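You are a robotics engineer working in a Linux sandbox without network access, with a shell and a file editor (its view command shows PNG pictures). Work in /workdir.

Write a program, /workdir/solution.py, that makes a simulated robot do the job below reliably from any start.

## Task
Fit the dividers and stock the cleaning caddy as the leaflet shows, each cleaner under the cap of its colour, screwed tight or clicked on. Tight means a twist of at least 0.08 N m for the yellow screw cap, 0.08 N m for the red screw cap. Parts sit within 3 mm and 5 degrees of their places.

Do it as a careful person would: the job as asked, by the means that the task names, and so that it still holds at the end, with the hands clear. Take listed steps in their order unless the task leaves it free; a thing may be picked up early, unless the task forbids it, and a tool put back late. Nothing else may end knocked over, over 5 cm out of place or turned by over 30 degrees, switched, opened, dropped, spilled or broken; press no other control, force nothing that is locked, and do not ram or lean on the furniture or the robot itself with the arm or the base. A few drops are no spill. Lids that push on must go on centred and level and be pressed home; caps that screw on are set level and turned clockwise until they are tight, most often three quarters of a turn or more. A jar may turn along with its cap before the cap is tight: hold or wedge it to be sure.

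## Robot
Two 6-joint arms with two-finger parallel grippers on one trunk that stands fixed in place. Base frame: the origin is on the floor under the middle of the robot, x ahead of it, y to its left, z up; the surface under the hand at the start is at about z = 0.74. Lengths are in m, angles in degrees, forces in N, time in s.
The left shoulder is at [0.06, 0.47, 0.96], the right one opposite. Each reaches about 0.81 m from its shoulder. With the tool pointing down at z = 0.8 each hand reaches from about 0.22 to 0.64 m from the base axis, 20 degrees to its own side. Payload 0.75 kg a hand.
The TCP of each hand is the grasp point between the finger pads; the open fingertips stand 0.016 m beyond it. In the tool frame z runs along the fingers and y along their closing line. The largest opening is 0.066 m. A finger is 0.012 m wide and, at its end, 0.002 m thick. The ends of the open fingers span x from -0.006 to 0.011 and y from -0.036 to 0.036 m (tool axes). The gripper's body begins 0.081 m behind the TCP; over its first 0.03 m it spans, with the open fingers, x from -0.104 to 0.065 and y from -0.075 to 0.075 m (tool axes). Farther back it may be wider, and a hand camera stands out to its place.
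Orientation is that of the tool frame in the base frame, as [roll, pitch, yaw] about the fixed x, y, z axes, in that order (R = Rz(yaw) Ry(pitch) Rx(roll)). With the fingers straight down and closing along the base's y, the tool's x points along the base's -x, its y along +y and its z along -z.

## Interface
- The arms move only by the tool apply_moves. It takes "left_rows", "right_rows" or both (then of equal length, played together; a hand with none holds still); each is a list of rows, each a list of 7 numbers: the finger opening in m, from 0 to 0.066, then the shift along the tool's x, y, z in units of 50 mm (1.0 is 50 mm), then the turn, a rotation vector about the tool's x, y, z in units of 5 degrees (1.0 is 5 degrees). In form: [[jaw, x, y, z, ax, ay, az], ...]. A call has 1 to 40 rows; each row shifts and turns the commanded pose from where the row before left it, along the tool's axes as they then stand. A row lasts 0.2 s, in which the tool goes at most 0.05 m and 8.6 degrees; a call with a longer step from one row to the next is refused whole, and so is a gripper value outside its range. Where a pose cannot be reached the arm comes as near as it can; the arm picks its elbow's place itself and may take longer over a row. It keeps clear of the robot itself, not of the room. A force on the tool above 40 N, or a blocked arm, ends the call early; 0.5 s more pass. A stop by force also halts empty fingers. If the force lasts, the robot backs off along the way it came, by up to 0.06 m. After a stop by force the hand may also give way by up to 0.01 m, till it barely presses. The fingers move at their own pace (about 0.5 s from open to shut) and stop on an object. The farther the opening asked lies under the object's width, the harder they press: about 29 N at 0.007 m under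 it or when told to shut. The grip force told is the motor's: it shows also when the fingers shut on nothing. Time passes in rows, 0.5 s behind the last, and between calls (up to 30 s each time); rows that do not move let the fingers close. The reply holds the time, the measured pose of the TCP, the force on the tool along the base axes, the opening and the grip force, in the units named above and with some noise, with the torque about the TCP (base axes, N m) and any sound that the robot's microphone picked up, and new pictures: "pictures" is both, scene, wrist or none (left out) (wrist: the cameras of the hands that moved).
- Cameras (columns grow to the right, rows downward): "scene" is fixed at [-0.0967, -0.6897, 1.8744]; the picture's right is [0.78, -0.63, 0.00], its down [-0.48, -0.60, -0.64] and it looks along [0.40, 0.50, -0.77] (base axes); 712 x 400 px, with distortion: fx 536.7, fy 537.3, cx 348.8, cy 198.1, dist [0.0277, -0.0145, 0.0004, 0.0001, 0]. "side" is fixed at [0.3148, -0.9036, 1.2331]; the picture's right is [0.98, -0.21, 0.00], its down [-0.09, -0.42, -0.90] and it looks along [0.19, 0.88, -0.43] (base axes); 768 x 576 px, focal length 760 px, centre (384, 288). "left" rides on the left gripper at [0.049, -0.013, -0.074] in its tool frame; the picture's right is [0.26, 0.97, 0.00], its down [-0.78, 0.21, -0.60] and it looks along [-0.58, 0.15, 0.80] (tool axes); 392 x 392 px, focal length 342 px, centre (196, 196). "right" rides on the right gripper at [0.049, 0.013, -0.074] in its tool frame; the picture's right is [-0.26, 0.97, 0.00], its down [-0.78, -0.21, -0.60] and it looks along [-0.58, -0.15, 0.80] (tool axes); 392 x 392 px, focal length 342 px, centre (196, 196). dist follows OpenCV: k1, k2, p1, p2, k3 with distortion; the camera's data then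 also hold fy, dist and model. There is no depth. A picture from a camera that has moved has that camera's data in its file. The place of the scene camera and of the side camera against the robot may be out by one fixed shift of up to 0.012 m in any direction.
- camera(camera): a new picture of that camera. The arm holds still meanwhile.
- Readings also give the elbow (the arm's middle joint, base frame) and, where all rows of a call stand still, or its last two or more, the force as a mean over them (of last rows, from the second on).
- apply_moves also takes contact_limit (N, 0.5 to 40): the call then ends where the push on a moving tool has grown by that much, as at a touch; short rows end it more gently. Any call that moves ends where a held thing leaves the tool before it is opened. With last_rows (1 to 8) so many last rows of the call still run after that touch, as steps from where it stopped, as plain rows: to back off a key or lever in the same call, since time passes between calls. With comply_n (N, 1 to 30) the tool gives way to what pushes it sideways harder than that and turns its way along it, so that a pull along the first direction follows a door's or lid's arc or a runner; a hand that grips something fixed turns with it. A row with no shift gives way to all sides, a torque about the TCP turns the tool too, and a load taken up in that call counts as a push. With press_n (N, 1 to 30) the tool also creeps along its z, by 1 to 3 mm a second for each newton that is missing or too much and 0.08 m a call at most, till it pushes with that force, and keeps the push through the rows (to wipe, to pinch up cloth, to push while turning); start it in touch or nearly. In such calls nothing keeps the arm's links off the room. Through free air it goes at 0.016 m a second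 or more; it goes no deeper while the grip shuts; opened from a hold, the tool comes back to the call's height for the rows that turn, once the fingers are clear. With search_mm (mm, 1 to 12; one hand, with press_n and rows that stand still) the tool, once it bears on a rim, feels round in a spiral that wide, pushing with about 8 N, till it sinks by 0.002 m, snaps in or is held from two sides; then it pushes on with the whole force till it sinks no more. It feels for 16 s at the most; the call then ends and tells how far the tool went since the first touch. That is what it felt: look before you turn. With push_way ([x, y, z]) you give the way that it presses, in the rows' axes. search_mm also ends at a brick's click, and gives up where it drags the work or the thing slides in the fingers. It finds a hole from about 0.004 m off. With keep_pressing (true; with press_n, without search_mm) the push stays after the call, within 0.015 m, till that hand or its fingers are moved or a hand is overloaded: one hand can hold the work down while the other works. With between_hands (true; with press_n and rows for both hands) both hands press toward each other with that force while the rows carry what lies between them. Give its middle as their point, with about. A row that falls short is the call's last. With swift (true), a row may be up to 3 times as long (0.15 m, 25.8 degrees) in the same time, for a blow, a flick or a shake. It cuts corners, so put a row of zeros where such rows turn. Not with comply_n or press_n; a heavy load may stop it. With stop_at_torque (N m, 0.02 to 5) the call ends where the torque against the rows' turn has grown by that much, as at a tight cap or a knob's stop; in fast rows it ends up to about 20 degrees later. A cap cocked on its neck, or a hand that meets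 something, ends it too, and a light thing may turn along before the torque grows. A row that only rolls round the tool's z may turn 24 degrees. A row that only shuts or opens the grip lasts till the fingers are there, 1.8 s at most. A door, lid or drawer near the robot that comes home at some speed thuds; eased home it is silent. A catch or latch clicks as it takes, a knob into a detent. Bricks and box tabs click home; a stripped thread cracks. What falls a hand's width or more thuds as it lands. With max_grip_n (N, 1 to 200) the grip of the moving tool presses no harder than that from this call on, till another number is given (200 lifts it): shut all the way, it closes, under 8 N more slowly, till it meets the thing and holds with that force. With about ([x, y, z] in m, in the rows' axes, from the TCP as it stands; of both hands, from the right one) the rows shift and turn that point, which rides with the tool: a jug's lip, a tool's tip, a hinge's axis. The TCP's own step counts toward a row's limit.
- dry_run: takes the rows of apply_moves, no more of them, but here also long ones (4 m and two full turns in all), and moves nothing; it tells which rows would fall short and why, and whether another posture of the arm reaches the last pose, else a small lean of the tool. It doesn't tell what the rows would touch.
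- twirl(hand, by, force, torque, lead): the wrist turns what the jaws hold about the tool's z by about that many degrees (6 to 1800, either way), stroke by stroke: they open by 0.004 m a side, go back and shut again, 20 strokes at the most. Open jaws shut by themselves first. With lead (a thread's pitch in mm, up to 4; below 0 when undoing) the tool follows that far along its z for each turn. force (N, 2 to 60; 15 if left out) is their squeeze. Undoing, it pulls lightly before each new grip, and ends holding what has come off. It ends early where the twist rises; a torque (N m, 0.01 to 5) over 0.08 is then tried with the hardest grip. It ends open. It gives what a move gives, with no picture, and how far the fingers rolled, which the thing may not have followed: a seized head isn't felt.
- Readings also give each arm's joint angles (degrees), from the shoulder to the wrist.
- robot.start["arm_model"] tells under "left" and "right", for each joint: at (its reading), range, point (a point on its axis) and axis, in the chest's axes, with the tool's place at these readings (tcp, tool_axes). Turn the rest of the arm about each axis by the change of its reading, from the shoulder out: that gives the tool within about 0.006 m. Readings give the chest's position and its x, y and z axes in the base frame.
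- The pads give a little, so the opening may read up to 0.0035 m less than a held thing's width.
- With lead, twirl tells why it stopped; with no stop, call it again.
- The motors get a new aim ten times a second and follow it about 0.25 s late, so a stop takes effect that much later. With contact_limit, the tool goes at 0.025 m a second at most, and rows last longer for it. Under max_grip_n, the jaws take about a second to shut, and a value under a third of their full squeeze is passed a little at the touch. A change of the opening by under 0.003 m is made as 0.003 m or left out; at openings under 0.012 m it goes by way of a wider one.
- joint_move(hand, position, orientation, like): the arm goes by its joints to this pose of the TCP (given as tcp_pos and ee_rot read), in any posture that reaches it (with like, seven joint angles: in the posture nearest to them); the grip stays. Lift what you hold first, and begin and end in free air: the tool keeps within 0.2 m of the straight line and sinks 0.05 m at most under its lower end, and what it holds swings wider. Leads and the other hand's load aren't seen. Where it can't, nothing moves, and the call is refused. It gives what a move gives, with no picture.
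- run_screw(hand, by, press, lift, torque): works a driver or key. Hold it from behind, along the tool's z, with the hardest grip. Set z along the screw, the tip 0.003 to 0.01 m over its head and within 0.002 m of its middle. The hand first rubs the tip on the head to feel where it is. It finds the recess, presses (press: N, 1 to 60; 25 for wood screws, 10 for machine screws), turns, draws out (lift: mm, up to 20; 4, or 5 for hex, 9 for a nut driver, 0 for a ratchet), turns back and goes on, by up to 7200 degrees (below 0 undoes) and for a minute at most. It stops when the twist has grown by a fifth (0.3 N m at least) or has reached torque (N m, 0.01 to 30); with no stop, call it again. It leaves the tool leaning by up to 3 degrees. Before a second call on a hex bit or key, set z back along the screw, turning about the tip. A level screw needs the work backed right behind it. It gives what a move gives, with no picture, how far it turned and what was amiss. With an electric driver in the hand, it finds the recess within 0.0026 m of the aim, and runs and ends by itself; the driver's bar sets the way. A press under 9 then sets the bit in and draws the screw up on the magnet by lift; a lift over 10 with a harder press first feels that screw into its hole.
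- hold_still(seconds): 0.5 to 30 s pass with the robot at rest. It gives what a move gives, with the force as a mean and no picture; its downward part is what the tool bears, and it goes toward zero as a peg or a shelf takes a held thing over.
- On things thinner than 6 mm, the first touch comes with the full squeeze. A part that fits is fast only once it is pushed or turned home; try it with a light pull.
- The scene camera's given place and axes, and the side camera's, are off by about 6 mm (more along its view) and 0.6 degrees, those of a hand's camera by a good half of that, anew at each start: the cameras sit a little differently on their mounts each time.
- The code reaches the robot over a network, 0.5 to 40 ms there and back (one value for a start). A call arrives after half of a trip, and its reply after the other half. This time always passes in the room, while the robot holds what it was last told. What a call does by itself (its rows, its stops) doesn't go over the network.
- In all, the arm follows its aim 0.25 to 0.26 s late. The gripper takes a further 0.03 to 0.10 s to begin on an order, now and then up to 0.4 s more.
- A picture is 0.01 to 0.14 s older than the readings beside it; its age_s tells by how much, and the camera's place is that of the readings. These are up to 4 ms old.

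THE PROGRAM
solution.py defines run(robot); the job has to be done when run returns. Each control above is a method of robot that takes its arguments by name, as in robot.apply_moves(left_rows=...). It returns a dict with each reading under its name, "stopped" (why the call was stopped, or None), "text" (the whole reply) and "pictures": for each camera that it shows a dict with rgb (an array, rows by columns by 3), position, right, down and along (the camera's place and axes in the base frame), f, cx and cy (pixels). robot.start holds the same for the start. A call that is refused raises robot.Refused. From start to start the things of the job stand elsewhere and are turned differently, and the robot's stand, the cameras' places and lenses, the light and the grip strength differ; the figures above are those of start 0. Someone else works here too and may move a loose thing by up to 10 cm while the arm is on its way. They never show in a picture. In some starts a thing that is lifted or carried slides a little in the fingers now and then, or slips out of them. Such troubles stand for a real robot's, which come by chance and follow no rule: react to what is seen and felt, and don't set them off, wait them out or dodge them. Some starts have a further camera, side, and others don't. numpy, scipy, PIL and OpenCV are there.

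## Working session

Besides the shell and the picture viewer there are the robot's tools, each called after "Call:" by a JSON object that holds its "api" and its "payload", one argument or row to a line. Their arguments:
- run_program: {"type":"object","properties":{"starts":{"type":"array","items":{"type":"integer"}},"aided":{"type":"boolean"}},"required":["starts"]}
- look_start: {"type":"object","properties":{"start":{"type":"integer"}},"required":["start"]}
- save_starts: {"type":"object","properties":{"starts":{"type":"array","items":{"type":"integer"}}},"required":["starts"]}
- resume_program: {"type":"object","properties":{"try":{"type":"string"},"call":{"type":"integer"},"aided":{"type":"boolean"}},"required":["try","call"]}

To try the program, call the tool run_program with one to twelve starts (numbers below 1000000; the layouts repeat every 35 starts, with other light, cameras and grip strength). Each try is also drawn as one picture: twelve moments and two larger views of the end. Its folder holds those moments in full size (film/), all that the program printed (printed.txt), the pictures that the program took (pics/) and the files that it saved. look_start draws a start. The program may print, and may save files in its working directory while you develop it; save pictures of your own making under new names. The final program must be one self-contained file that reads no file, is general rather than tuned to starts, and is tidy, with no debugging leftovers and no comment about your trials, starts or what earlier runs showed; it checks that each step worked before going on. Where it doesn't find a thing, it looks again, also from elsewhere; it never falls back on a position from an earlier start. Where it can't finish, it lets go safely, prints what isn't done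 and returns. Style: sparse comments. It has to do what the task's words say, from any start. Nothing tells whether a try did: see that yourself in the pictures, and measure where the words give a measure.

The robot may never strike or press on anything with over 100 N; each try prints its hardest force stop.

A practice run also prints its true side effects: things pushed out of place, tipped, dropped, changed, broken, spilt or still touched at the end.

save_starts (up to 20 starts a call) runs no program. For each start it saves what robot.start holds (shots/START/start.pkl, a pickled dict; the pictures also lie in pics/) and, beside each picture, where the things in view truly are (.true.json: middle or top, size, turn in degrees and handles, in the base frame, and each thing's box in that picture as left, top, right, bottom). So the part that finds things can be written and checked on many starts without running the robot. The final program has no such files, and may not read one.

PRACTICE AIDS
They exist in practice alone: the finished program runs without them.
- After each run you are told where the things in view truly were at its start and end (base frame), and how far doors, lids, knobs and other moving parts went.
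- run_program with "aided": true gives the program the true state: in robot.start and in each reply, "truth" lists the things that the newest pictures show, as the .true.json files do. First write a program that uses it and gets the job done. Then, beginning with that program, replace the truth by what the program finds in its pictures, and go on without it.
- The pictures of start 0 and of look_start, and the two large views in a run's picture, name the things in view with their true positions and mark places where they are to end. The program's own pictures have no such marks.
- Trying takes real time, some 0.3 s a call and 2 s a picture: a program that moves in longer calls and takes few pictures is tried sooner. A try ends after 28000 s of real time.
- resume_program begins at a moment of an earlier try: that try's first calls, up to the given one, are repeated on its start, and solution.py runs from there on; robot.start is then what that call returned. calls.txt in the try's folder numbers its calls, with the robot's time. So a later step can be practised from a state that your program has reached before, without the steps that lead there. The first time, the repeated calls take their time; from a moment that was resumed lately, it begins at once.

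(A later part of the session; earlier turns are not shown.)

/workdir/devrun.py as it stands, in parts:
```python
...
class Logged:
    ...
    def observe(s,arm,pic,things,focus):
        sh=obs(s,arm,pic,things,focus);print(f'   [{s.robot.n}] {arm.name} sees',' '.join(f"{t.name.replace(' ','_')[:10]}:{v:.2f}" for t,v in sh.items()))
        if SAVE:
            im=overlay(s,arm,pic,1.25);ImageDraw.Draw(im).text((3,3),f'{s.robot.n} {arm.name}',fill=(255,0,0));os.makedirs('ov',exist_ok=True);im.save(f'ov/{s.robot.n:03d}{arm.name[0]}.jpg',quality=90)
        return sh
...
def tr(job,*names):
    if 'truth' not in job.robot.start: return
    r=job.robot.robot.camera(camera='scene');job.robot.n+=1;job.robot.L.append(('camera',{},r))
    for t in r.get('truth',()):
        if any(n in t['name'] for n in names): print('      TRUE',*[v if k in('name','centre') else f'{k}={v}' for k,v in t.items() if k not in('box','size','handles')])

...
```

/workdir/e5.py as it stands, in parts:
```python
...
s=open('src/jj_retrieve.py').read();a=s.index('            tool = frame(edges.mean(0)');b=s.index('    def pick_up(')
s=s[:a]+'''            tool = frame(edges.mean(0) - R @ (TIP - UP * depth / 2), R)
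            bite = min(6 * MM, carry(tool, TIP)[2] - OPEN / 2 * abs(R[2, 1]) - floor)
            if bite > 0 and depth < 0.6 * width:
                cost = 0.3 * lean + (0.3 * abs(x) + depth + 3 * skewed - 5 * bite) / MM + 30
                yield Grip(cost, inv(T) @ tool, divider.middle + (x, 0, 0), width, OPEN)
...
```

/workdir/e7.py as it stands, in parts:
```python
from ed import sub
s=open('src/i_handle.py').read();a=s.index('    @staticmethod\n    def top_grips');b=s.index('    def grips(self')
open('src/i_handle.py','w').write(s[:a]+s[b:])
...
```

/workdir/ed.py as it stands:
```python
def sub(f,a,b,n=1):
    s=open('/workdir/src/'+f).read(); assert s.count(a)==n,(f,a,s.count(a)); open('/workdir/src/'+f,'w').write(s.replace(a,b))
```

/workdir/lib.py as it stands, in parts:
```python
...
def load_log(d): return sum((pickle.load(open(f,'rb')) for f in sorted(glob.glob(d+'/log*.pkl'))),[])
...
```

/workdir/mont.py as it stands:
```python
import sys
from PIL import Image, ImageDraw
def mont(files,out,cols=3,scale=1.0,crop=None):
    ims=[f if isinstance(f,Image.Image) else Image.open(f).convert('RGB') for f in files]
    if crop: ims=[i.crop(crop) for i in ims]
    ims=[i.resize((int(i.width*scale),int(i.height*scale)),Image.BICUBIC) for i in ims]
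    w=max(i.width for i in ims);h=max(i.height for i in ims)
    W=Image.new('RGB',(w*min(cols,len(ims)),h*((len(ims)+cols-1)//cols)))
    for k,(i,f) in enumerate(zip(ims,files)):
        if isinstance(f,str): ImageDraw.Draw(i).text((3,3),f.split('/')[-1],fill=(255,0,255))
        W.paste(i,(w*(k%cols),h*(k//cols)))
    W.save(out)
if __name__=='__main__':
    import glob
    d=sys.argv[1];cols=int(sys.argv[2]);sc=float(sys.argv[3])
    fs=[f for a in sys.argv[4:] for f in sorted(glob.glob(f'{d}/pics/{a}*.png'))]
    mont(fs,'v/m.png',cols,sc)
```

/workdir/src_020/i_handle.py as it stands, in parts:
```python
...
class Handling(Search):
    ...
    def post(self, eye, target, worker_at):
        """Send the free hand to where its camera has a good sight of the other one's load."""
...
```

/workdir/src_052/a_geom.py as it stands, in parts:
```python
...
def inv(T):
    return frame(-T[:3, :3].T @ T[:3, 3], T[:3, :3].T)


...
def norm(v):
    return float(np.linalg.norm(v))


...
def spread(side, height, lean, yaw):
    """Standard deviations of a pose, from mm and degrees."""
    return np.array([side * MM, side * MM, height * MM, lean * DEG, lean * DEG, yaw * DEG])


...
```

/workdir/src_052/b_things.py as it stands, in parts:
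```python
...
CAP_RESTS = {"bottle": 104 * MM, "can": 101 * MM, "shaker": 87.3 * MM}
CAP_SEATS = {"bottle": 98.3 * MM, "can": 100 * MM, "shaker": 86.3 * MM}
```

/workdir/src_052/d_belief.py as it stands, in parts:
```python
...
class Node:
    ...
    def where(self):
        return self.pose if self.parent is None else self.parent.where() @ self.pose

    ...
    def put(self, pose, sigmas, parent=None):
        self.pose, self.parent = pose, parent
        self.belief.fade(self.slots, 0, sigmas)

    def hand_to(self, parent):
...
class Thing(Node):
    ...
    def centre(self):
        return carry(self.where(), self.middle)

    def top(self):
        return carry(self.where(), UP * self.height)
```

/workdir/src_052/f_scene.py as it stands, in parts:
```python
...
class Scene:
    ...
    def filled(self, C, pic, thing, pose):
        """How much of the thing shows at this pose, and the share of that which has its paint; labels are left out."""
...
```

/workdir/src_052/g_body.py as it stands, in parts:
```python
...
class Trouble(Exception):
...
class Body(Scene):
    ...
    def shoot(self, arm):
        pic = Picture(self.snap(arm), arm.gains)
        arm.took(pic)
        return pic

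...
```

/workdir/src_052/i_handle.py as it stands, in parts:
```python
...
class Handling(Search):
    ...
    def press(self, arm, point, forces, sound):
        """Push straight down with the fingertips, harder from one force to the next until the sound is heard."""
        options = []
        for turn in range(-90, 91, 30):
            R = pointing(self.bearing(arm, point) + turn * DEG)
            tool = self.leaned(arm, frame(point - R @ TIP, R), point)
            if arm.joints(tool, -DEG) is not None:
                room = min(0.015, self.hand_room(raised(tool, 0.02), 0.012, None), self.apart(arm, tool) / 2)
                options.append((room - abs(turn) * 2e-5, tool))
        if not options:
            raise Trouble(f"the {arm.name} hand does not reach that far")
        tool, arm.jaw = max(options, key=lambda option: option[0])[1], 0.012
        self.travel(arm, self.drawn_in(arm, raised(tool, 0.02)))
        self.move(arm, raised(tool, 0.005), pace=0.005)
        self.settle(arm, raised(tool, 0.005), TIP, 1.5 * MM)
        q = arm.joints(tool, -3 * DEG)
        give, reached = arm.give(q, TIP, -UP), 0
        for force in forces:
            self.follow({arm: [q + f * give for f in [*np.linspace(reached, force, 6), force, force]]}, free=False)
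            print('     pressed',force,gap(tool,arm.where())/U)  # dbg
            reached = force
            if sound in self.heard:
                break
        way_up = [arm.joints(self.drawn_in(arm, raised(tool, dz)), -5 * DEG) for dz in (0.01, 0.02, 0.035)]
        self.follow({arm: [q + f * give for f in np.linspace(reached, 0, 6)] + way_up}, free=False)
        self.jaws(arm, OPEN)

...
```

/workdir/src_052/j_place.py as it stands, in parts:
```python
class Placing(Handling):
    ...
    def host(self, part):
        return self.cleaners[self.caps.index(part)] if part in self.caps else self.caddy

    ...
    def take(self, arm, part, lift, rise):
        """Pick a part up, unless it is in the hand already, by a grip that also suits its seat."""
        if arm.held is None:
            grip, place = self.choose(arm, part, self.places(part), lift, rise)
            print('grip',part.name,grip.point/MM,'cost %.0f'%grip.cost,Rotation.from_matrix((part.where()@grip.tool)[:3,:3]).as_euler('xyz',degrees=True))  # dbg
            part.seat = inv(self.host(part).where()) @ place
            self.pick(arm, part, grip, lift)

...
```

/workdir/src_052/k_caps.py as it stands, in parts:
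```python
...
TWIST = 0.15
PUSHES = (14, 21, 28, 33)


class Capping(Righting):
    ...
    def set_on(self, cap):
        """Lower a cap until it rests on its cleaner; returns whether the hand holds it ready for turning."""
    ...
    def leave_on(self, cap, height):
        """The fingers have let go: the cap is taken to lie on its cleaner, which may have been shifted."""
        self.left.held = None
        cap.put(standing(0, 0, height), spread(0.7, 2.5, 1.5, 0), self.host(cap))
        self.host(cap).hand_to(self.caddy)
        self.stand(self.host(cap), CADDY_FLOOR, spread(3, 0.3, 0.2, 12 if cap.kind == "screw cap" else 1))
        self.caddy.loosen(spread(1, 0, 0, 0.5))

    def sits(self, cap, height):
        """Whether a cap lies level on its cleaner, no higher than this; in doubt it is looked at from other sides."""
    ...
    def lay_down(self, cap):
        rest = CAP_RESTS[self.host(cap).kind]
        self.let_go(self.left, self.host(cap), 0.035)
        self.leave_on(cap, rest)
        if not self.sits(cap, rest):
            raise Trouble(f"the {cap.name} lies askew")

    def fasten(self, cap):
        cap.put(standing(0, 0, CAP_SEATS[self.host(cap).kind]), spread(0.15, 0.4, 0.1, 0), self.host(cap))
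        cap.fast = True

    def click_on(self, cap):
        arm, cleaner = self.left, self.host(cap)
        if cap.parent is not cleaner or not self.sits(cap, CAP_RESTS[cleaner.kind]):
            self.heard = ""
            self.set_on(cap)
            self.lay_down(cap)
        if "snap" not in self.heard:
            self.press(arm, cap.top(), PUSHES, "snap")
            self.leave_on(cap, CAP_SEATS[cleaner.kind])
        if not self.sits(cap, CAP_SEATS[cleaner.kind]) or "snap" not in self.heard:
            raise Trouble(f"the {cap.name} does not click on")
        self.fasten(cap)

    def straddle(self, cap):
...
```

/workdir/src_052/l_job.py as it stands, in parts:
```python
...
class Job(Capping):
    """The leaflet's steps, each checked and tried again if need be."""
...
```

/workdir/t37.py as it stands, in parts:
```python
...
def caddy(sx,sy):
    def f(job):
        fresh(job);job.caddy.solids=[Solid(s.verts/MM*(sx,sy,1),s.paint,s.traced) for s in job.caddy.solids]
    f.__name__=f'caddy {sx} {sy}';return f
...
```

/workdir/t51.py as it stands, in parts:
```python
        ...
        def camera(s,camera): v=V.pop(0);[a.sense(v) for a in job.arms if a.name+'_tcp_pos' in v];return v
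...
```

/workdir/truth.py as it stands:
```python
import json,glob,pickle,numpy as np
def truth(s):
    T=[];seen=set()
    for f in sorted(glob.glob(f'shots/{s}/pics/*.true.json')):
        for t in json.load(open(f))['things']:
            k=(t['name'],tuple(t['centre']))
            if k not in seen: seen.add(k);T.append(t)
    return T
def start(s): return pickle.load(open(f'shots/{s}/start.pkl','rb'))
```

View /workdir/runs/052_start6011/film.png

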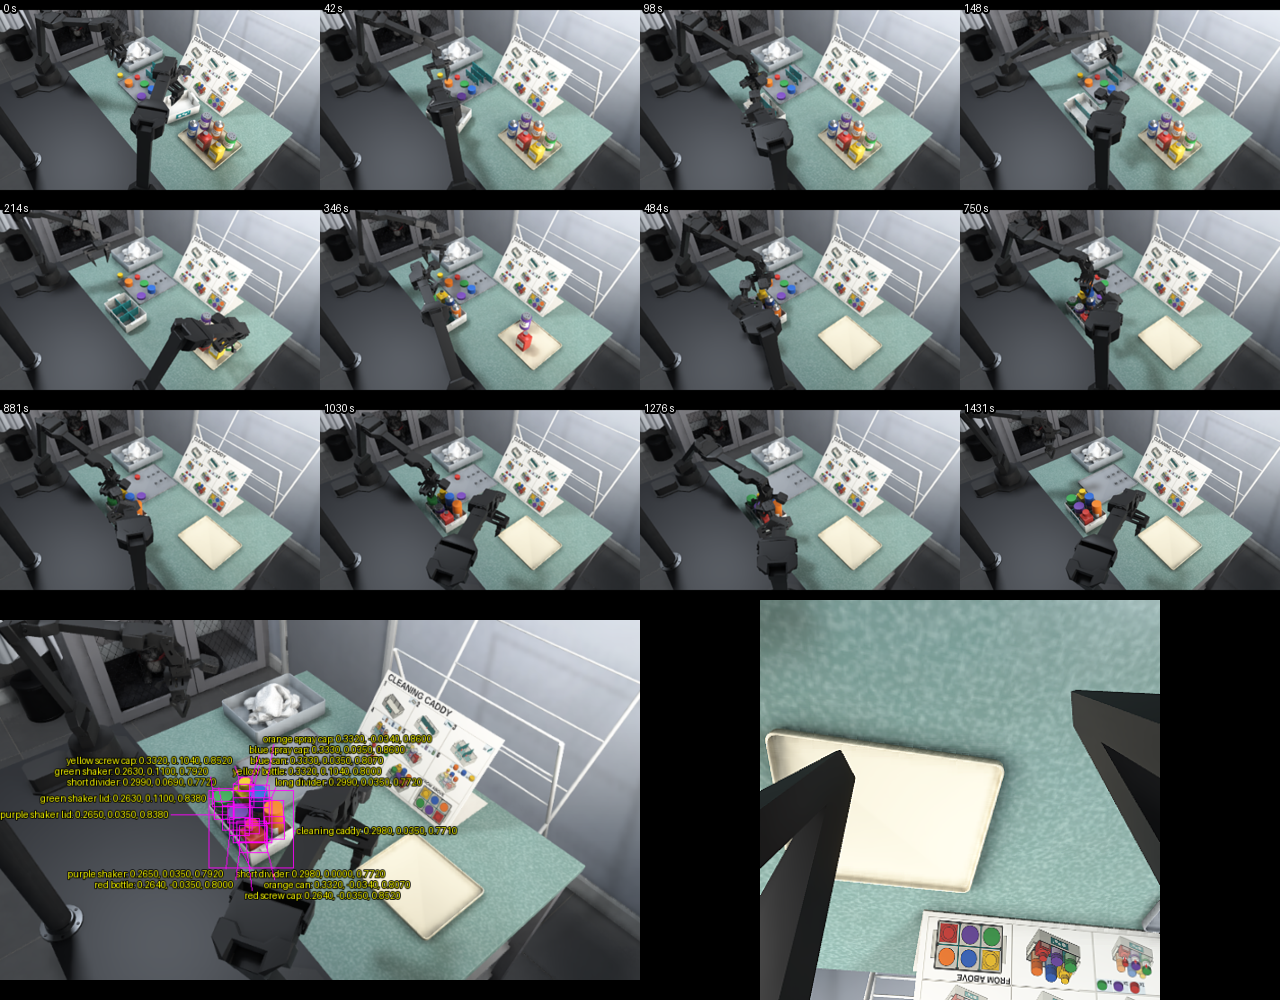

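```bash
cd /workdir && cat > t64.py <<'E'
exec(open('lib.py').read())
import glob,collections
C=collections.Counter()
for d in sorted(glob.glob('runs/047_*')):
    L=load_log(d);out=[]
    for n,(name,kw,r) in enumerate(L):
        if not r: continue
        h=r.get('heard');tx=[l for l in r.get('text','').split('\n') if 'heard' in l or 'snap' in l or 'click' in l]
        if h or tx: C[(name,str(h)[:60],bool(tx))]+=1
        if h and 'snap' in str(h): out.append('%d:%s w%.0f Fz%.0f'%(n,name[:2],r.get('left_grip_width',0)*1e3,r.get('left_contact_force',[0,0,0])[2]))
    print(d[-4:],*out)
for k,v in C.most_common(): print(v,k)
print([ (k,(v if k!='pictures' else '')) for k,v in [r for name,_,r in L if name=='camera' and r][5].items() if k!='truth'])
E
python3 t64.py 2>&1 | cut -c1-400
```

```text
4017 454:ap w12 Fz22 525:ap w12 Fz21 593:ap w12 Fz24 642:ap w11 Fz25
4018 432:ap w13 Fz21 486:ap w12 Fz18 536:ap w11 Fz19 569:ap w13 Fz24
4019 421:ap w12 Fz20 508:ap w14 Fz21 556:ap w12 Fz19 589:ap w13 Fz18
4020 445:ap w11 Fz20 498:ap w11 Fz18 550:ap w11 Fz19 603:ap w11 Fz21
4021 407:ap w12 Fz20 440:ap w12 Fz20 511:ap w12 Fz20 559:ap w12 Fz20
4022 411:ap w12 Fz21 461:ap w12 Fz18 514:ap w12 Fz21 547:ap w12 Fz22
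4023 968:ap w12 Fz22 1015:ap w11 Fz24 1049:ap w12 Fz23 1124:ap w14 Fz19
4024 383:ap w12 Fz27 418:ap w11 Fz24 467:ap w12 Fz20 516:ap w11 Fz18
4031 483:ap w11 Fz18 517:ap w11 Fz16 575:ap w12 Fz18 622:ap w13 Fz19
4036 515:ap w14 Fz21 570:ap w12 Fz19 622:ap w13 Fz25 669:ap w12 Fz21
4040 448:ap w12 Fz25 504:ap w12 Fz21 539:ap w12 Fz23 622:ap w13 Fz30
4045 469:ap w11 Fz21 518:ap w11 Fz24 589:ap w13 Fz20 620:ap w12 Fz19
48 ('apply_moves', 'snap', True)
[('stopped', None), ('text', 'taken'), ('taken', ''), ('pictures', '')]
```

```bash
cd /workdir && python3 mont.py runs/052_start6011 4 0.9 673 674 676 677 681 682 706 707
```

```text
(no output)
```

View /workdir/v/m.png

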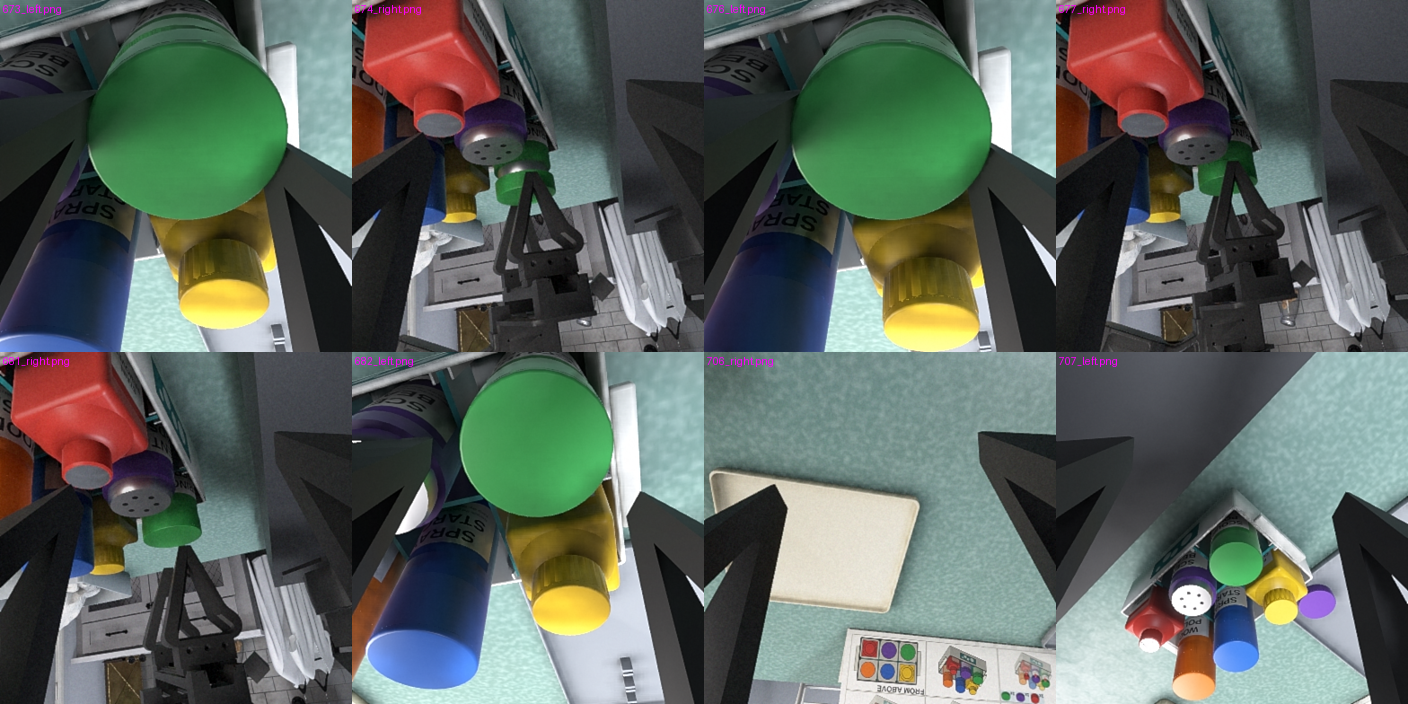

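```bash
cd /workdir && cat > solution.py <<'E'
import time
import numpy as np
def show(tag,r):
    print(tag,r.get('t'),'heard',r.get('heard'),r.get('left_tcp_pos'),r.get('left_grip_width'),r.get('left_contact_force'),[(t['name'],t['centre'],t['foot_top_z'],t['tilt']) for t in r.get('truth',()) if 'green' in t['name']])
def run(robot):
    show('start',robot.start);print(robot.start['text'][:200])
    for k in range(3):
        show('cam',robot.camera(camera='left'));time.sleep(0.7)
    show('hold',robot.hold_still(seconds=0.5))
    show('lift',robot.apply_moves(left_rows=[[0,0,0,-0.1,0,0,0]]*3,pictures='wrist'))
E
```

```text
(no output)
```

Call:
{"api": "resume_program", "payload": {
  "try": "052_start6011",
  "call": 625,
  "aided": true
}}

```text
start 6011: the program ran to its end; ended at 870 s after 5 calls; force stops 0; side effects: cleaner green cap is still touched; picture: runs/053_start6011/film.png
truly, at the start (base frame, m): cleaning caddy middle [0.553, -0.112, 0.771], turned -14.0 degrees; long divider middle [0.668, 0.17, 0.772], turned -90.0 degrees; short divider middle [0.628, 0.17, 0.772], turned -90.0 degrees; short divider middle [0.588, 0.17, 0.772], turned -90.0 degrees; yellow bottle middle [0.492, -0.455, 0.8], turned -90.0 degrees; blue can middle [0.492, -0.295, 0.807], turned -90.0 degrees; orange can middle [0.588, -0.375, 0.807], turned -90.0 degrees; green shaker middle [0.588, -0.455, 0.792], turned -90.0 degrees; purple shaker middle [0.588, -0.295, 0.792], turned -90.0 degrees; red bottle middle [0.492, -0.375, 0.8], turned -90.0 degrees; yellow screw cap middle [0.451, 0.337, 0.749], turned 144.0 degrees; blue spray cap middle [0.526, 0.092, 0.76], turned -90.0 degrees; orange spray cap middle [0.448, 0.23, 0.76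], turned -94.0 degrees; green shaker lid middle [0.526, 0.17, 0.751], turned -90.0 degrees; purple shaker lid middle [0.448, 0.092, 0.751], turned -90.0 degrees; red screw cap middle [0.526, 0.248, 0.753], turned -90.0 degrees
truly, at the end (base frame, m): cleaning caddy middle [0.301, 0.032, 0.771], turned -91.0 degrees; long divider middle [0.301, 0.032, 0.772], turned -91.0 degrees; short divider middle [0.301, -0.002, 0.772], turned 180.0 degrees; short divider middle [0.301, 0.066, 0.772], turned 179.0 degrees; yellow bottle middle [0.335, 0.102, 0.8], turned -91.0 degrees; blue can middle [0.336, 0.033, 0.807], turned -93.0 degrees; orange can middle [0.335, -0.036, 0.807], turned -92.0 degrees; green shaker middle [0.263, 0.108, 0.792], turned -89.0 degrees; purple shaker middle [0.267, 0.034, 0.792], turned -92.0 degrees; red bottle middle [0.267, -0.037, 0.8], turned -91.0 degrees; yellow screw cap middle [0.335, 0.102, 0.852], turned 177.0 degrees; blue spray cap middle [0.336, 0.033, 0.86], turned -90.0 degrees; orange spray cap middle [0.335, -0.036, 0.86], turned -89.0 degrees; green shaker lid middle [0.262, 0.108, 0.838], turned -90.0 degrees; purple shaker lid middle [0.449, 0.096, 0.751], turned -90.0 degrees; red screw cap middle [0.528, 0.249, 0.753], turned -90.0 degrees
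start 865.6 heard None [0.2653, 0.091, 0.8496] 0.0537 [-0.9, 1.6, 11.8] [('green shaker', [0.266, 0.104, 0.792], [0.744, 0.84], 0), ('green shaker lid', [0.266, 0.104, 0.838], [0.83, 0.846], 1)]
t: 865.6
left_tcp_pos: [0.2653, 0.091, 0.8496]
left_ee_rot: [-179.6, 3.7, 148.9]
left_contact_force: [-0.9, 1.6, 11.8]
left_wrist_torque: [0.24, 0.1, 0.01]
left_grip_width: 0.0537
left_grasp_force: 12
cam None heard None None None None [('green shaker', [0.266, 0.104, 0.792], [0.744, 0.84], 0), ('green shaker lid', [0.266, 0.104, 0.838], [0.83, 0.846], 1)]
cam None heard None None None None [('green shaker', [0.266, 0.104, 0.792], [0.744, 0.84], 0), ('green shaker lid', [0.266, 0.104, 0.838], [0.83, 0.845], 0)]
cam None heard None None None None [('green shaker', [0.266, 0.104, 0.792], [0.744, 0.84], 0), ('green shaker lid', [0.266, 0.104, 0.838], [0.83, 0.845], 0)]
hold 868.7 heard None [0.2654, 0.0911, 0.8485] 0.0537 [0.3, 0.1, 6.8] [('green shaker', [0.266, 0.104, 0.792], [0.744, 0.84], 0), ('green shaker lid', [0.266, 0.104, 0.838], [0.83, 0.845], 0)]
lift 869.8 heard None [0.2618, 0.0949, 0.8487] 0.0537 [1.9, -4.5, -3.3] [('green shaker', [0.263, 0.108, 0.792], [0.744, 0.841], 1), ('green shaker lid', [0.262, 0.108, 0.838], [0.83, 0.846], 1)]
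```

```bash
cd /workdir; cat runs/0[234]*/printed.txt runs/0[45]*/full.txt 2>/dev/null | grep -E '^ +pressed' | awk '{print $2}' | sort | uniq -c; cat src/d_belief.py | sed -n 45,113p; sed -n 1,82p src/b_things.py
```

```text
    102 14
     16 21
      5 [

    def __init__(self, belief, name, solids=(), pose=None, parent=None, sigmas=np.zeros(6)):
        self.belief, self.name, self.solids, self.pose, self.parent = belief, name, solids, pose, parent
        self.slots = belief.enrol(self, sigmas)

    def where(self):
        return self.pose if self.parent is None else self.parent.where() @ self.pose

    def jacobian(self):
        J = np.zeros((6, len(self.belief.P))) if self.parent is None else self.parent.jacobian()
        axes = np.eye(3) if self.parent is None else self.parent.where()[:3, :3]
        J[:, self.slots] += lever(axes, self.where()[:3, 3])
        return J

    def correct(self, change):
        if self.pose is not None:
            self.pose = nudge(self.pose, change)

    def loosen(self, sigmas):
        self.belief.fade(self.slots, 1, sigmas)

    def slide(self, share, sigmas=SLIP):
        """Allow for a held thing's slip: it shifts between the pads and swings about the line through them."""
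        B = np.linalg.inv(lever(np.eye(3), self.pose[:3, 3])) * sigmas * share
        self.belief.P[np.ix_(self.slots, self.slots)] += B @ B.T

    def put(self, pose, sigmas, parent=None):
        self.pose, self.parent = pose, parent
        self.belief.fade(self.slots, 0, sigmas)

    def hand_to(self, parent):
        T, J, P = self.where(), self.jacobian(), self.belief.P
        if parent is None:
            M = np.linalg.solve(lever(np.eye(3), T[:3, 3]), J)
        else:
            M = np.linalg.solve(lever(parent.where()[:3, :3], T[:3, 3]), J - parent.jacobian())
            T = inv(parent.where()) @ T
        P[self.slots] = M @ P
        P[:, self.slots] = P @ M.T
        self.pose, self.parent = T, parent


class Thing(Node):
    def __init__(self, belief, name, kind, paint, solids):
        super().__init__(belief, name, solids)
        self.kind, self.paint, self.seat, self.origin = kind, paint, None, None
        self.fast = self.doubted = self.fallen = False
        corners = np.vstack([solid.verts for solid in solids])
        self.half, self.height = corners.max(0)[:2], corners[:, 2].max()
        self.painted = max(solid.verts[:, 2].max() for solid in solids if solid.paint == paint)
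        if kind in ("can", "shaker"):
            self.label = 0.4 * self.height, 0.27 * self.height
        self.middle = UP * self.height / 2
        self.radius = np.linalg.norm(corners - self.middle, axis=1).max()

    def rides_on(self, carrier):
        return self.parent is carrier or isinstance(self.parent, Thing) and self.parent.rides_on(carrier)

    def lies(self):
        return self.parent is None and tilt(self.pose) > 60 * DEG

    def corners(self):
        return carry(self.where(), np.vstack([solid.verts for solid in self.solids]))

    def centre(self):
        return carry(self.where(), self.middle)

    def top(self):
        return carry(self.where(), UP * self.height)
def caddy_shape():
    solids = [Solid(block((-102.6, 102.6), (-67.5, 67.5), (0, 4)), "white", traced=False),
              Solid(block((-44.4, 44.4), (-69.8, -69.5), (15.5, 48.4)), "teal")]
    for s in (1, -1):
        solids += [Solid(block((-105, 105), (s * 66.8, s * 69.5), (0, 62.3)), "white"),
                   Solid(block((s * 102.3, s * 105), (-69.5, 69.5), (0, 62.3)), "white"),
                   Solid(block((s * 105, s * 117.2), (-39.7, 39.7), (58.5, 62)), "white"),
                   Solid(block((s * 96.5, s * 102.6), (-4.5, 4.5), (4, 57)), "white", traced=False)]
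        for xs in ((-39, -30), (30, 39)):
            solids.append(Solid(block(xs, (s * 61, s * 67.5), (4, 57)), "white", traced=False))
    return solids


def long_shape():
    teeth = ((-100.8, -36.8), (-32.2, 32.2), (36.8, 100.8))
    return [Solid(block((-100.8, 100.8), (-1.5, 1.5), (0, 27.5)), "teal")] + [
        Solid(block(xs, (-1.5, 1.5), (26, 55.9)), "teal") for xs in teeth]


def short_shape():
    return [Solid(block((-65.4, 65.4), (-1.5, 1.5), (28.3, 55.9)), "teal")] + [
        Solid(block((s * 2.3, s * 65.4), (-1.5, 1.5), (0, 30)), "teal") for s in (1, -1)]


def rack_shape(clips):
    return [Solid(solid.verts / MM + (0, y, 0), "teal") for divider, y in clips.items() for solid in divider.solids]


def tray_shape():
    """The rim and the clips of the tray that holds the dividers and the caps, about its middle pair of clips."""
    return ([Solid(block((s * 117, s * 125), (-68, 230), (0, 13)), "none") for s in (1, -1)]
            + [Solid(block((-125, 125), ys, (0, 13)), "none") for ys in ((-68, -60), (222, 230))]
            + [Solid(block((s * 34, s * 46), (y - 6, y + 6), (0, 16)), "none") for s in (1, -1) for y in CLIPS])


def bottle_shape(colour):
    body = [rounded(24.6, 2.2, 0), rounded(26.6, 4.2, 2), rounded(26.6, 4.2, 83.8), rounded(23, 1, 87.4)]
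    return [Solid(np.vstack(body), colour), Solid(lathe((25, 87.4), (11.7, 101)), colour),
            Solid(lathe((11.7, 101), (11.7, 110.6)), colour), Solid(lathe((10.7, 110.6), (10.7, 110.8)), "metal")]


def can_shape(colour):
    return [Solid(lathe((24.7, 0), (24.7, 101.4), (23.7, 102.4)), colour),
            Solid(lathe((21.2, 102.4), (10.9, 115.4)), "metal"), Solid(lathe((5.2, 115.4), (5.2, 125)), "metal")]


def shaker_shape(colour):
    return [Solid(lathe((26.7, 0), (26.7, 84.1), (25.7, 85.1)), colour),
            Solid(lathe((23.3, 85.1), (23.3, 94), (22.3, 95)), "metal")]


def cap_shape(colour, radius, height):
    return [Solid(lathe((radius, 0), (radius, height - 0.6), (radius - 0.6, height)), colour)]


@lru_cache(maxsize=None)
def finger_shapes(jaw, traced):
    y = jaw / MM / 2
    tips = [Solid(block((-1.35, 8.28), (s * y, s * (y + 2.63)), (14.9,))
                  + block((-22.7, 20.5), (s * (y + 5.8), s * (y + 28.1)), (-45,)), "dark", traced) for s in (1, -1)]
    return tips + [Solid(block((-25, 25), (s * (y + 5), s * (y + 36)), (-45, -66)), "dark", False) for s in (1, -1)]


GRIPPER = [Solid(block(*spans), "dark", False) for spans in (
    ((-25, 25), (-75, 75), (-115, -78)), ((25, 68), (-25, 25), (-102, -80)),
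    ((-115, -25), (-22, 22), (-160, -100)), ((-30, 30), (-35, 35), (-230, -115)))]
ROBOT_STAND = Solid(block((-300, 190), (-700, 700), (600, 823)), "none", False)
KEEP_OUT = Solid(block((-300, 190), (-700, 700), (600, 845)), "none", False)

# the leaflet's plan, seen from the label: colour, kind, column and row, in the order of its steps
STOCK = (("yellow", "bottle", -1, 1), ("blue", "can", 0, 1), ("orange", "can", 1, 1),
         ("green", "shaker", -1, -1), ("purple", "shaker", 0, -1), ("red", "bottle", 1, -1))
CELL = (69 * MM, 34 * MM)
CADDY_FLOOR = 4 * MM
CADDY_RIM = 62 * MM
TRAY = 4 * MM
CLIPS = (-40, 0, 40)
CLEANER_SHAPES = {"bottle": bottle_shape, "can": can_shape, "shaker": shaker_shape}
CAP_SIZES = {"bottle": (17.5, 19.0), "can": (24.9, 31.8), "shaker": (27.4, 14.9)}
# how high a cap's foot stands on its cleaner when it is laid on, and when it is fast
CAP_RESTS = {"bottle": 104 * MM, "can": 101 * MM, "shaker": 87.3 * MM}
CAP_SEATS = {"bottle": 98.3 * MM, "can": 100 * MM, "shaker": 86.3 * MM}
```

```bash
cd /workdir && for s in 052_start6010 052_start6011 045_start5008 052_start6006; do echo $s; awk '$4=="twirl"{printf "%s:%.0f ", $1, $2-p} {p=$2} END{print ""}' runs/$s/calls.txt; done
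```

```text
052_start6010
371:7 374:8 377:8 380:8 383:8 386:8 389:8 392:15 395:35 439:13 442:13 445:13 684:8 687:8 690:8 693:8 696:8 699:8 702:8 705:16 708:14 711:14 
052_start6011
378:7 381:8 384:8 387:8 390:7 393:7 396:7 399:15 402:13 405:16 424:13 427:12 430:12 960:7 963:8 966:8 969:7 972:7 975:8 978:8 981:15 984:13 987:12 
045_start5008
395:7 398:8 401:8 404:8 407:8 410:8 413:8 416:15 419:14 422:13 821:7 824:8 827:8 830:8 833:8 836:8 839:8 842:20 845:30 866:13 869:13 872:13 
052_start6006
295:7 298:8 301:8 304:8 307:8 310:8 313:8 316:15 319:13 322:14 512:8 515:8 518:8 521:8 524:8 527:8 530:8 533:16 536:15 539:15 
```

```bash
cd /workdir && cat > t65.py <<'E'
exec(open('lib.py').read())
import glob,collections,re
for d in sorted(glob.glob('runs/'+sys.argv[1]+'*')):
    L=load_log(d);out=[];last=0
    for n,(name,kw,r) in enumerate(L):
        if name!='twirl': continue
        p=L[n-1][2] if 'left_tcp_pos' in L[n-1][2] else [x[2] for x in L[:n] if 'left_tcp_pos' in x[2]][-1]
        if n-last>6: out.append('\n  %d z%.0f'%(n,p['left_tcp_pos'][2]*1e3))
        last=n
        d3=(np.array(r['left_tcp_pos'])-p['left_tcp_pos'])*1e3
        if r['stopped']: out.append('[%.0fs z%.0f d%.0f,%.0f,%.0f w%.0f %s]'%(r['t']-p['t'],p['left_tcp_pos'][2]*1e3,*d3,r['left_grip_width']*1e3,'T' if 'torque asked' in r['stopped'] else r['stopped'][:60]))
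        else: out.append('.')
        if r['stopped']: tx=r['text']
    print(d[-4:],*out)
print('\n'.join(l for l in tx.split('\n') if not l.startswith(('right','chest'))))
E
python3 t65.py 047 2>&1 | cut -c1-330
```

```text
4017 
  371 z868 . . . . . . . [41s z867 d-3,-3,-10 w66 T] [13s z868 d-1,-4,1 w54 T] [16s z865 d-5,-2,2 w54 T] 
  666 z866 . . . . . . . [14s z864 d-1,-2,3 w52 T] [13s z862 d0,0,0 w54 T] [14s z865 d0,1,-7 w54 T]
4018 
  356 z868 . . . . . . . [21s z866 d3,-3,3 w66 T] [13s z867 d1,0,1 w53 T] [13s z866 d-1,2,-1 w53 T] 
  592 z868 . . . . . . . [16s z863 d4,3,-4 w54 T] [19s z865 d-1,1,1 w66 T] [13s z866 d1,1,-1 w52 T] 
  645 z861 [13s z861 d2,2,-1 w53 T] [13s z860 d-3,-0,-1 w53 T] [13s z857 d3,1,1 w53 T]
4019 
  337 z864 . . . . . . . [14s z864 d-1,-1,0 w53 T] [13s z863 d-3,-0,0 w53 T] [13s z862 d0,1,0 w53 T] 
  679 z866 . . . . . . . [15s z863 d2,-2,4 w53 T] [13s z860 d4,-0,-2 w54 T] [22s z865 d-4,-1,0 w53 T]
4020 
  330 z871 . . . . . . . [15s z862 d-7,-0,-4 w53 T] [25s z863 d3,-5,2 w66 T] [13s z862 d-3,-2,-1 w53 T] 
  380 z862 [13s z862 d0,-0,-1 w53 T] [13s z860 d-1,0,-2 w53 T] [13s z860 d-1,-1,0 w53 T] 
  636 z870 . . . . . . . [44s z870 d-1,-2,-2 w66 T] [14s z868 d-1,-2,-0 w53 T] [15s z867 d-5,-2,-3 w52 T]
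4021 
  330 z866 . . . . . . . [15s z866 d1,-1,-1 w53 T] [13s z866 d-2,1,-3 w54 T] [19s z863 d-0,-0,-2 w66 T] 
  606 z869 . . . . . . . [15s z866 d-0,-1,-1 w54 T] [13s z863 d2,1,1 w54 T] [13s z863 d1,1,-0 w54 T]
4022 
  331 z864 . . . . . . . [15s z864 d3,-2,2 w54 T] [12s z863 d-1,1,0 w53 T] [12s z864 d1,0,-0 w53 T] 
  591 z863 . . . . . . . [15s z860 d0,-3,2 w52 T] [12s z859 d2,-1,0 w54 T] [13s z862 d-2,0,-3 w54 T]
4023 
  328 z875 . [4s z865 d-1,-1,1 w0 the jaws are shut, and hold nothing] 
  1163 z866 . . . . . . . [17s z866 d1,3,-10 w53 T] [14s z866 d1,1,-0 w53 T] [13s z861 d1,0,0 w54 T]
4024 
  307 z866 . . . . . . . [14s z864 d0,-1,1 w54 T] [13s z864 d1,1,0 w53 T] [14s z864 d0,-0,1 w54 T] 
  541 z865 . . . . . . . [14s z861 d1,1,-3 w54 T] [26s z862 d-3,-3,-6 w66 T] [13s z861 d2,1,-0 w53 T]
4031 
  381 z868 . . . . . . . [14s z865 d-0,2,-1 w53 T] [14s z869 d1,1,-3 w53 T] [13s z866 d-2,-0,1 w53 T] 
  656 z873 . . . . . . . [14s z872 d0,-0,-3 w52 T] [13s z869 d2,1,-5 w54 T] [20s z873 d-2,2,-9 w66 T]
4036 
  419 z865 . . . . . . . [15s z867 d5,-0,1 w54 T] [13s z864 d-1,2,-0 w53 T] [14s z866 d-1,1,-0 w53 T] 
  694 z863 . . . . . . . [14s z861 d0,1,-1 w53 T] [19s z863 d-1,-0,-6 w66 T] [13s z861 d1,1,-1 w54 T]
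4040 
  358 z868 . . . . . . . [15s z866 d-5,3,-6 w53 T] [13s z866 d0,-1,-3 w54 T] [19s z866 d-1,-0,-3 w66 T] 
  645 z865 . . . . . . . [17s z862 d-13,-7,3 w53 T] [13s z861 d2,0,0 w55 T] [13s z862 d1,0,0 w55 T]
4045 
  388 z866 . . . . . . . [15s z863 d5,-0,-1 w53 T] [13s z865 d-2,0,-1 w52 T] [13s z866 d0,1,-1 w53 T] 
  647 z872 . . . . . . . [35s z874 d-2,-5,-7 w66 T] [19s z874 d-1,3,-0 w66 T] [13s z868 d-1,-2,-2 w53 T]
t: 1053.1
left_tcp_pos: [0.2653, -0.0468, 0.8667]
left_ee_rot: [-178.2, 0.2, -137.4]
left_contact_force: [1.2, -4.3, 1.2]
left_mean force: [0.97, -2.95, 0.58]
left_wrist_torque: [0.06, 0.01, -0.02]
left_grip_width: 0.0532
left_grasp_force: 0.0
left_joint angles: [68.6, 45.9, 0.0, 55.6, -0.8, 76.9, 111.4]
left_elbow: [0.154, 0.2311, 1.1261]
fingers rolled: 5.0
strokes: 2
stopped: the twist at the wrist rose to the torque asked for
```

```bash
cd /workdir && python3 - <<'E'
from ed import sub
sub('k_caps.py','PUSHES = (14, 21, 28, 33)\n','PUSHES = (14, 21, 28)\nPULL = 0.025\n')
sub('k_caps.py','''    def click_on(self, cap):
        arm, cleaner = self.left, self.host(cap)
        if cap.parent is not cleaner or not self.sits(cap, CAP_RESTS[cleaner.kind]):
            self.heard = ""
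            self.set_on(cap)
            self.lay_down(cap)
        if "snap" not in self.heard:
            self.press(arm, cap.top(), PUSHES, "snap")
            self.leave_on(cap, CAP_SEATS[cleaner.kind])
        if not self.sits(cap, CAP_SEATS[cleaner.kind]) or "snap" not in self.heard:
            raise Trouble(f"the {cap.name} does not click on")
        self.fasten(cap)
''','''    def press_home(self, cap):
        cleaner = self.host(cap)
        if cap.parent is not cleaner or not self.sits(cap, CAP_RESTS[cleaner.kind]):
            self.heard = ""
            self.set_on(cap)
            self.lay_down(cap)
        if "snap" not in self.heard:
            self.press(self.left, cap.top(), PUSHES, "snap")
            self.leave_on(cap, CAP_SEATS[cleaner.kind])
        if not self.sits(cap, CAP_SEATS[cleaner.kind]):
            raise Trouble(f"the {cap.name} does not go home")

    def try_pull(self, cap):
        """Lift a cap a little: it is on if its cleaner's paint still shows right under it."""
        arm, eye, cleaner = self.left, self.right, self.host(cap)
        self.take(arm, cleaner, PULL, PULL)
        for _ in range(3):
            self.post(arm, cap, cap.centre(), [arm.where()])
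            pic = self.shoot(eye)
            self.observe(eye, pic, [self.caddy, cap], [cap])
            print('   pull',self.filled(eye.camera.where(), pic, cleaner, cleaner.where())); tr(self,cap.paint)  # dbg
            if self.filled(eye.camera.where(), pic, cleaner, cleaner.where())[1] > 0.6:
                return
        arm.held = cap
        cap.hand_to(arm)
        cleaner.put(inv(self.caddy.where()) @ cleaner.origin, spread(3, 0.3, 0.2, 1), self.caddy)
        raise Trouble(f"the {cap.name} has not clicked on")

    def click_on(self, cap):
        """A click between two calls goes unheard, so without one the cap is tried with a pull."""
        if self.left.held is not self.host(cap):
            self.press_home(cap)
        if "snap" not in self.heard:
            self.try_pull(cap)
        self.fasten(cap)
''')
sub('i_handle.py','''            if sound in self.heard:
                break
''','''            if sound in self.heard or arm.force[2] > 32:
                break
''')
E
cat x9.py; cat > x11.py <<'E'
# no sound is heard, and the first press of each cap is left out: both outcomes of the pull test
_call,_press=Job.call,Job.press
SEEN=set()
def call(s,control,**kw):
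    r=_call(s,control,**kw);s.heard='';return r
def press(s,arm,point,*a):
    cap=min(s.caps,key=lambda c:norm(c.top()-point))
    if cap in SEEN: _press(s,arm,point,*a)
    SEEN.add(cap)
Job.call,Job.press=call,press
E
python3 build.py devrun.py x11.py x9.py
```

```text
# the whole job, logged to full.txt
_out=sys.stdout
def say(*a): print(*a);print(*a,file=_out)
_follow,_attempt,_centred=Job.follow,Job.attempt,Job.centred
PLAN={};DROPS=2
def truth(s):
    T={}
    for c in('scene','left','right'):
        r=s.robot.robot.camera(camera=c);s.robot.n+=1;s.robot.L.append(('camera',{},{}))
        for t in r.get('truth',()): T[(t['name'],tuple(t['centre']))]=t
    return list(T.values())
def attempt(s,step,thing):
    checkpoint(s,'%03d'%s.robot.n);ok=_attempt(s,step,thing)
    (print if ok else say)('===',step.__name__,thing.name,ok,'call',s.robot.n)
    return ok
def compare(s):
    T=truth(s);c=[t for t in T if 'caddy' in t['name'] or 'divider' in t['name']];F=standing(*np.mean([t['centre'] for t in c],0)[:2],TABLE,[t for t in c if 'caddy' in t['name']][0]['yaw']*DEG)
    for cl,(_,_,col,row) in zip(s.cleaners,STOCK):
        for t in T:
            if t['name']==cl.name and len(c)==4: print('CMP',cl.name,*(s.caddy.where()[:3,:3].T@s.off_cell(cl)[:3]/MM)[:2].round(2),*((carry(inv(F),t['centre'])[:2]-(col*CELL[0],row*CELL[1]))/MM).round(2))
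Job.attempt=attempt
def run(robot):
    sys.stdout=open('full.txt','w');instrument(Job);job=Job(Logged(robot));job.rng=rng=np.random.default_rng(int(abs(robot.start['left_tcp_pos'][0])*1e4))
    try:
        undone=job.work()
        if undone: say('UNDONE',undone)
        judge(job);compare(job)
    finally:
        dump(job);sys.stdout.close();sys.stdout=_out
        import collections
        print(dict(collections.Counter(l.strip()[9:70] for l in open('full.txt') if l.startswith('trouble'))))
2730 lines
```

Call:
{"api": "run_program", "payload": {
  "starts": [4070,4071,4072],
  "aided": true
}}

```text
start 4070: the program ran to its end; ended at 1302 s after 925 calls; force stops 1, the hardest at 40 N; side effects: none; picture: runs/054_start4070/film.png
truly, at the start (base frame, m): cleaning caddy middle [0.487, -0.075, 0.771], turned 165.0 degrees; long divider middle [0.668, 0.17, 0.772], turned -90.0 degrees; short divider middle [0.628, 0.17, 0.772], turned -90.0 degrees; short divider middle [0.588, 0.17, 0.772], turned -90.0 degrees; yellow bottle middle [0.492, -0.455, 0.8], turned -90.0 degrees; blue can middle [0.492, -0.295, 0.807], turned -90.0 degrees; orange can middle [0.588, -0.375, 0.807], turned -90.0 degrees; green shaker middle [0.588, -0.455, 0.792], turned -90.0 degrees; purple shaker middle [0.588, -0.295, 0.792], turned -90.0 degrees; red bottle middle [0.492, -0.375, 0.8], turned -90.0 degrees; yellow screw cap middle [0.445, 0.241, 0.753], turned -45.0 degrees; blue spray cap middle [0.526, 0.092, 0.76], turned -90.0 degrees; orange spray cap middle [0.413, 0.34, 0.756], turned -5.0 degrees; green shaker lid middle [0.526, 0.17, 0.751], turned -90.0 degrees; purple shaker lid middle [0.448, 0.092, 0.751], turned -90.0 degrees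; red screw cap middle [0.526, 0.248, 0.753], turned -90.0 degrees
truly, at the end (base frame, m): cleaning caddy middle [0.297, 0.041, 0.771], turned -91.0 degrees; long divider middle [0.298, 0.041, 0.772], turned -91.0 degrees; short divider middle [0.296, 0.007, 0.772], turned 179.0 degrees; short divider middle [0.298, 0.075, 0.772], turned 179.0 degrees; yellow bottle middle [0.331, 0.109, 0.8], turned -91.0 degrees; blue can middle [0.331, 0.04, 0.807], turned -90.0 degrees; orange can middle [0.331, -0.028, 0.807], turned -89.0 degrees; green shaker middle [0.265, 0.112, 0.792], turned -91.0 degrees; purple shaker middle [0.264, 0.043, 0.792], turned -91.0 degrees; red bottle middle [0.262, -0.026, 0.8], turned -92.0 degrees; yellow screw cap middle [0.331, 0.109, 0.852], turned -27.0 degrees; blue spray cap middle [0.331, 0.04, 0.86], turned -86.0 degrees; orange spray cap middle [0.331, -0.028, 0.86], turned -28.0 degrees; green shaker lid middle [0.265, 0.112, 0.838], turned -90.0 degrees; purple shaker lid middle [0.264, 0.043, 0.838], turned -89.0 degrees; red screw cap middle [0.262, -0.026, 0.852], turned 5.0 degrees
{'the blue cap has not clicked on': 1, 'stopped on the way: stopped in row 8 (left hand): the force o': 1, 'the orange cap has not clicked on': 1, 'the green cap has not clicked on': 1, 'the purple cap has not clicked on': 1}

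start 4071: the program ran to its end; ended at 1431 s after 1026 calls; force stops 3, the hardest at 42 N; side effects: none; picture: runs/054_start4071/film.png
truly, at the start (base frame, m): cleaning caddy middle [0.55, -0.137, 0.771], turned -14.0 degrees; long divider middle [0.718, 0.17, 0.772], turned -90.0 degrees; short divider middle [0.678, 0.17, 0.772], turned -90.0 degrees; short divider middle [0.638, 0.17, 0.772], turned -90.0 degrees; yellow bottle middle [0.542, -0.455, 0.8], turned -90.0 degrees; blue can middle [0.542, -0.295, 0.807], turned -90.0 degrees; orange can middle [0.638, -0.375, 0.807], turned -90.0 degrees; green shaker middle [0.638, -0.455, 0.792], turned -90.0 degrees; purple shaker middle [0.638, -0.295, 0.792], turned -90.0 degrees; red bottle middle [0.542, -0.375, 0.8], turned -90.0 degrees; yellow screw cap middle [0.498, 0.17, 0.753], turned -90.0 degrees; blue spray cap middle [0.576, 0.092, 0.76], turned -90.0 degrees; orange spray cap middle [0.508, 0.341, 0.756], turned -108.0 degrees; green shaker lid middle [0.576, 0.17, 0.751], turned -90.0 degrees; purple shaker lid middle [0.498, 0.092, 0.751], turned -90.0 degrees; red screw cap middle [0.576, 0.248, 0.753], turned -90.0 degrees
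truly, at the end (base frame, m): cleaning caddy middle [0.299, 0.038, 0.771], turned -89.0 degrees; long divider middle [0.299, 0.038, 0.772], turned -89.0 degrees; short divider middle [0.3, 0.004, 0.772], turned -179.0 degrees; short divider middle [0.298, 0.072, 0.772], turned -179.0 degrees; yellow bottle middle [0.332, 0.108, 0.8], turned -89.0 degrees; blue can middle [0.333, 0.039, 0.807], turned -90.0 degrees; orange can middle [0.334, -0.029, 0.807], turned -90.0 degrees; green shaker middle [0.263, 0.105, 0.792], turned -85.0 degrees; purple shaker middle [0.265, 0.038, 0.792], turned -90.0 degrees; red bottle middle [0.266, -0.032, 0.8], turned -90.0 degrees; yellow screw cap middle [0.332, 0.108, 0.852], turned -67.0 degrees; blue spray cap middle [0.333, 0.039, 0.86], turned -92.0 degrees; orange spray cap middle [0.334, -0.029, 0.86], turned -135.0 degrees; green shaker lid middle [0.263, 0.105, 0.838], turned -86.0 degrees; purple shaker lid middle [0.265, 0.038, 0.838], turned -109.0 degrees; red screw cap middle [0.266, -0.032, 0.852], turned -9.0 degrees
{'the blue cap has not clicked on': 1, 'stopped on the way: stopped in row 8 (left hand): the force o': 3, 'the orange cap has not clicked on': 1, 'the green cap has not clicked on': 1, 'the purple cap has not clicked on': 1}

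start 4072: the program ran to its end; ended at 1307 s after 910 calls; force stops 0; side effects: none; picture: runs/054_start4072/film.png
truly, at the start (base frame, m): cleaning caddy middle [0.482, -0.072, 0.771], turned 162.0 degrees; long divider middle [0.668, 0.17, 0.772], turned -90.0 degrees; short divider middle [0.628, 0.17, 0.772], turned -90.0 degrees; short divider middle [0.588, 0.17, 0.772], turned -90.0 degrees; yellow bottle middle [0.492, -0.455, 0.8], turned -90.0 degrees; blue can middle [0.492, -0.295, 0.807], turned -90.0 degrees; orange can middle [0.588, -0.375, 0.807], turned -90.0 degrees; green shaker middle [0.588, -0.455, 0.792], turned -90.0 degrees; purple shaker middle [0.588, -0.295, 0.792], turned -90.0 degrees; red bottle middle [0.492, -0.375, 0.8], turned -90.0 degrees; yellow screw cap middle [0.448, 0.17, 0.753], turned -90.0 degrees; blue spray cap middle [0.526, 0.092, 0.76], turned -90.0 degrees; orange spray cap middle [0.448, 0.248, 0.76], turned -90.0 degrees; green shaker lid middle [0.526, 0.17, 0.751], turned -90.0 degrees; purple shaker lid middle [0.448, 0.092, 0.751], turned -90.0 degrees; red screw cap middle [0.526, 0.248, 0.753], turned -90.0 degrees
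truly, at the end (base frame, m): cleaning caddy middle [0.3, 0.038, 0.771], turned -90.0 degrees; long divider middle [0.3, 0.038, 0.772], turned -90.0 degrees; short divider middle [0.3, 0.004, 0.772], turned -180.0 degrees; short divider middle [0.3, 0.073, 0.772], turned 180.0 degrees; yellow bottle middle [0.333, 0.108, 0.8], turned -90.0 degrees; blue can middle [0.334, 0.04, 0.807], turned -89.0 degrees; orange can middle [0.335, -0.03, 0.807], turned -90.0 degrees; green shaker middle [0.265, 0.107, 0.792], turned -90.0 degrees; purple shaker middle [0.265, 0.038, 0.792], turned -92.0 degrees; red bottle middle [0.266, -0.03, 0.8], turned -90.0 degrees; yellow screw cap middle [0.333, 0.108, 0.852], turned -90.0 degrees; blue spray cap middle [0.334, 0.04, 0.86], turned -94.0 degrees; orange spray cap middle [0.335, -0.03, 0.86], turned -87.0 degrees; green shaker lid middle [0.265, 0.107, 0.838], turned -88.0 degrees; purple shaker lid middle [0.265, 0.038, 0.838], turned -83.0 degrees; red screw cap middle [0.266, -0.03, 0.852], turned 4.0 degrees
{'the blue cap has not clicked on': 1, 'the orange cap has not clicked on': 1, 'the green cap has not clicked on': 1, 'the purple cap has not clicked on': 1}
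```

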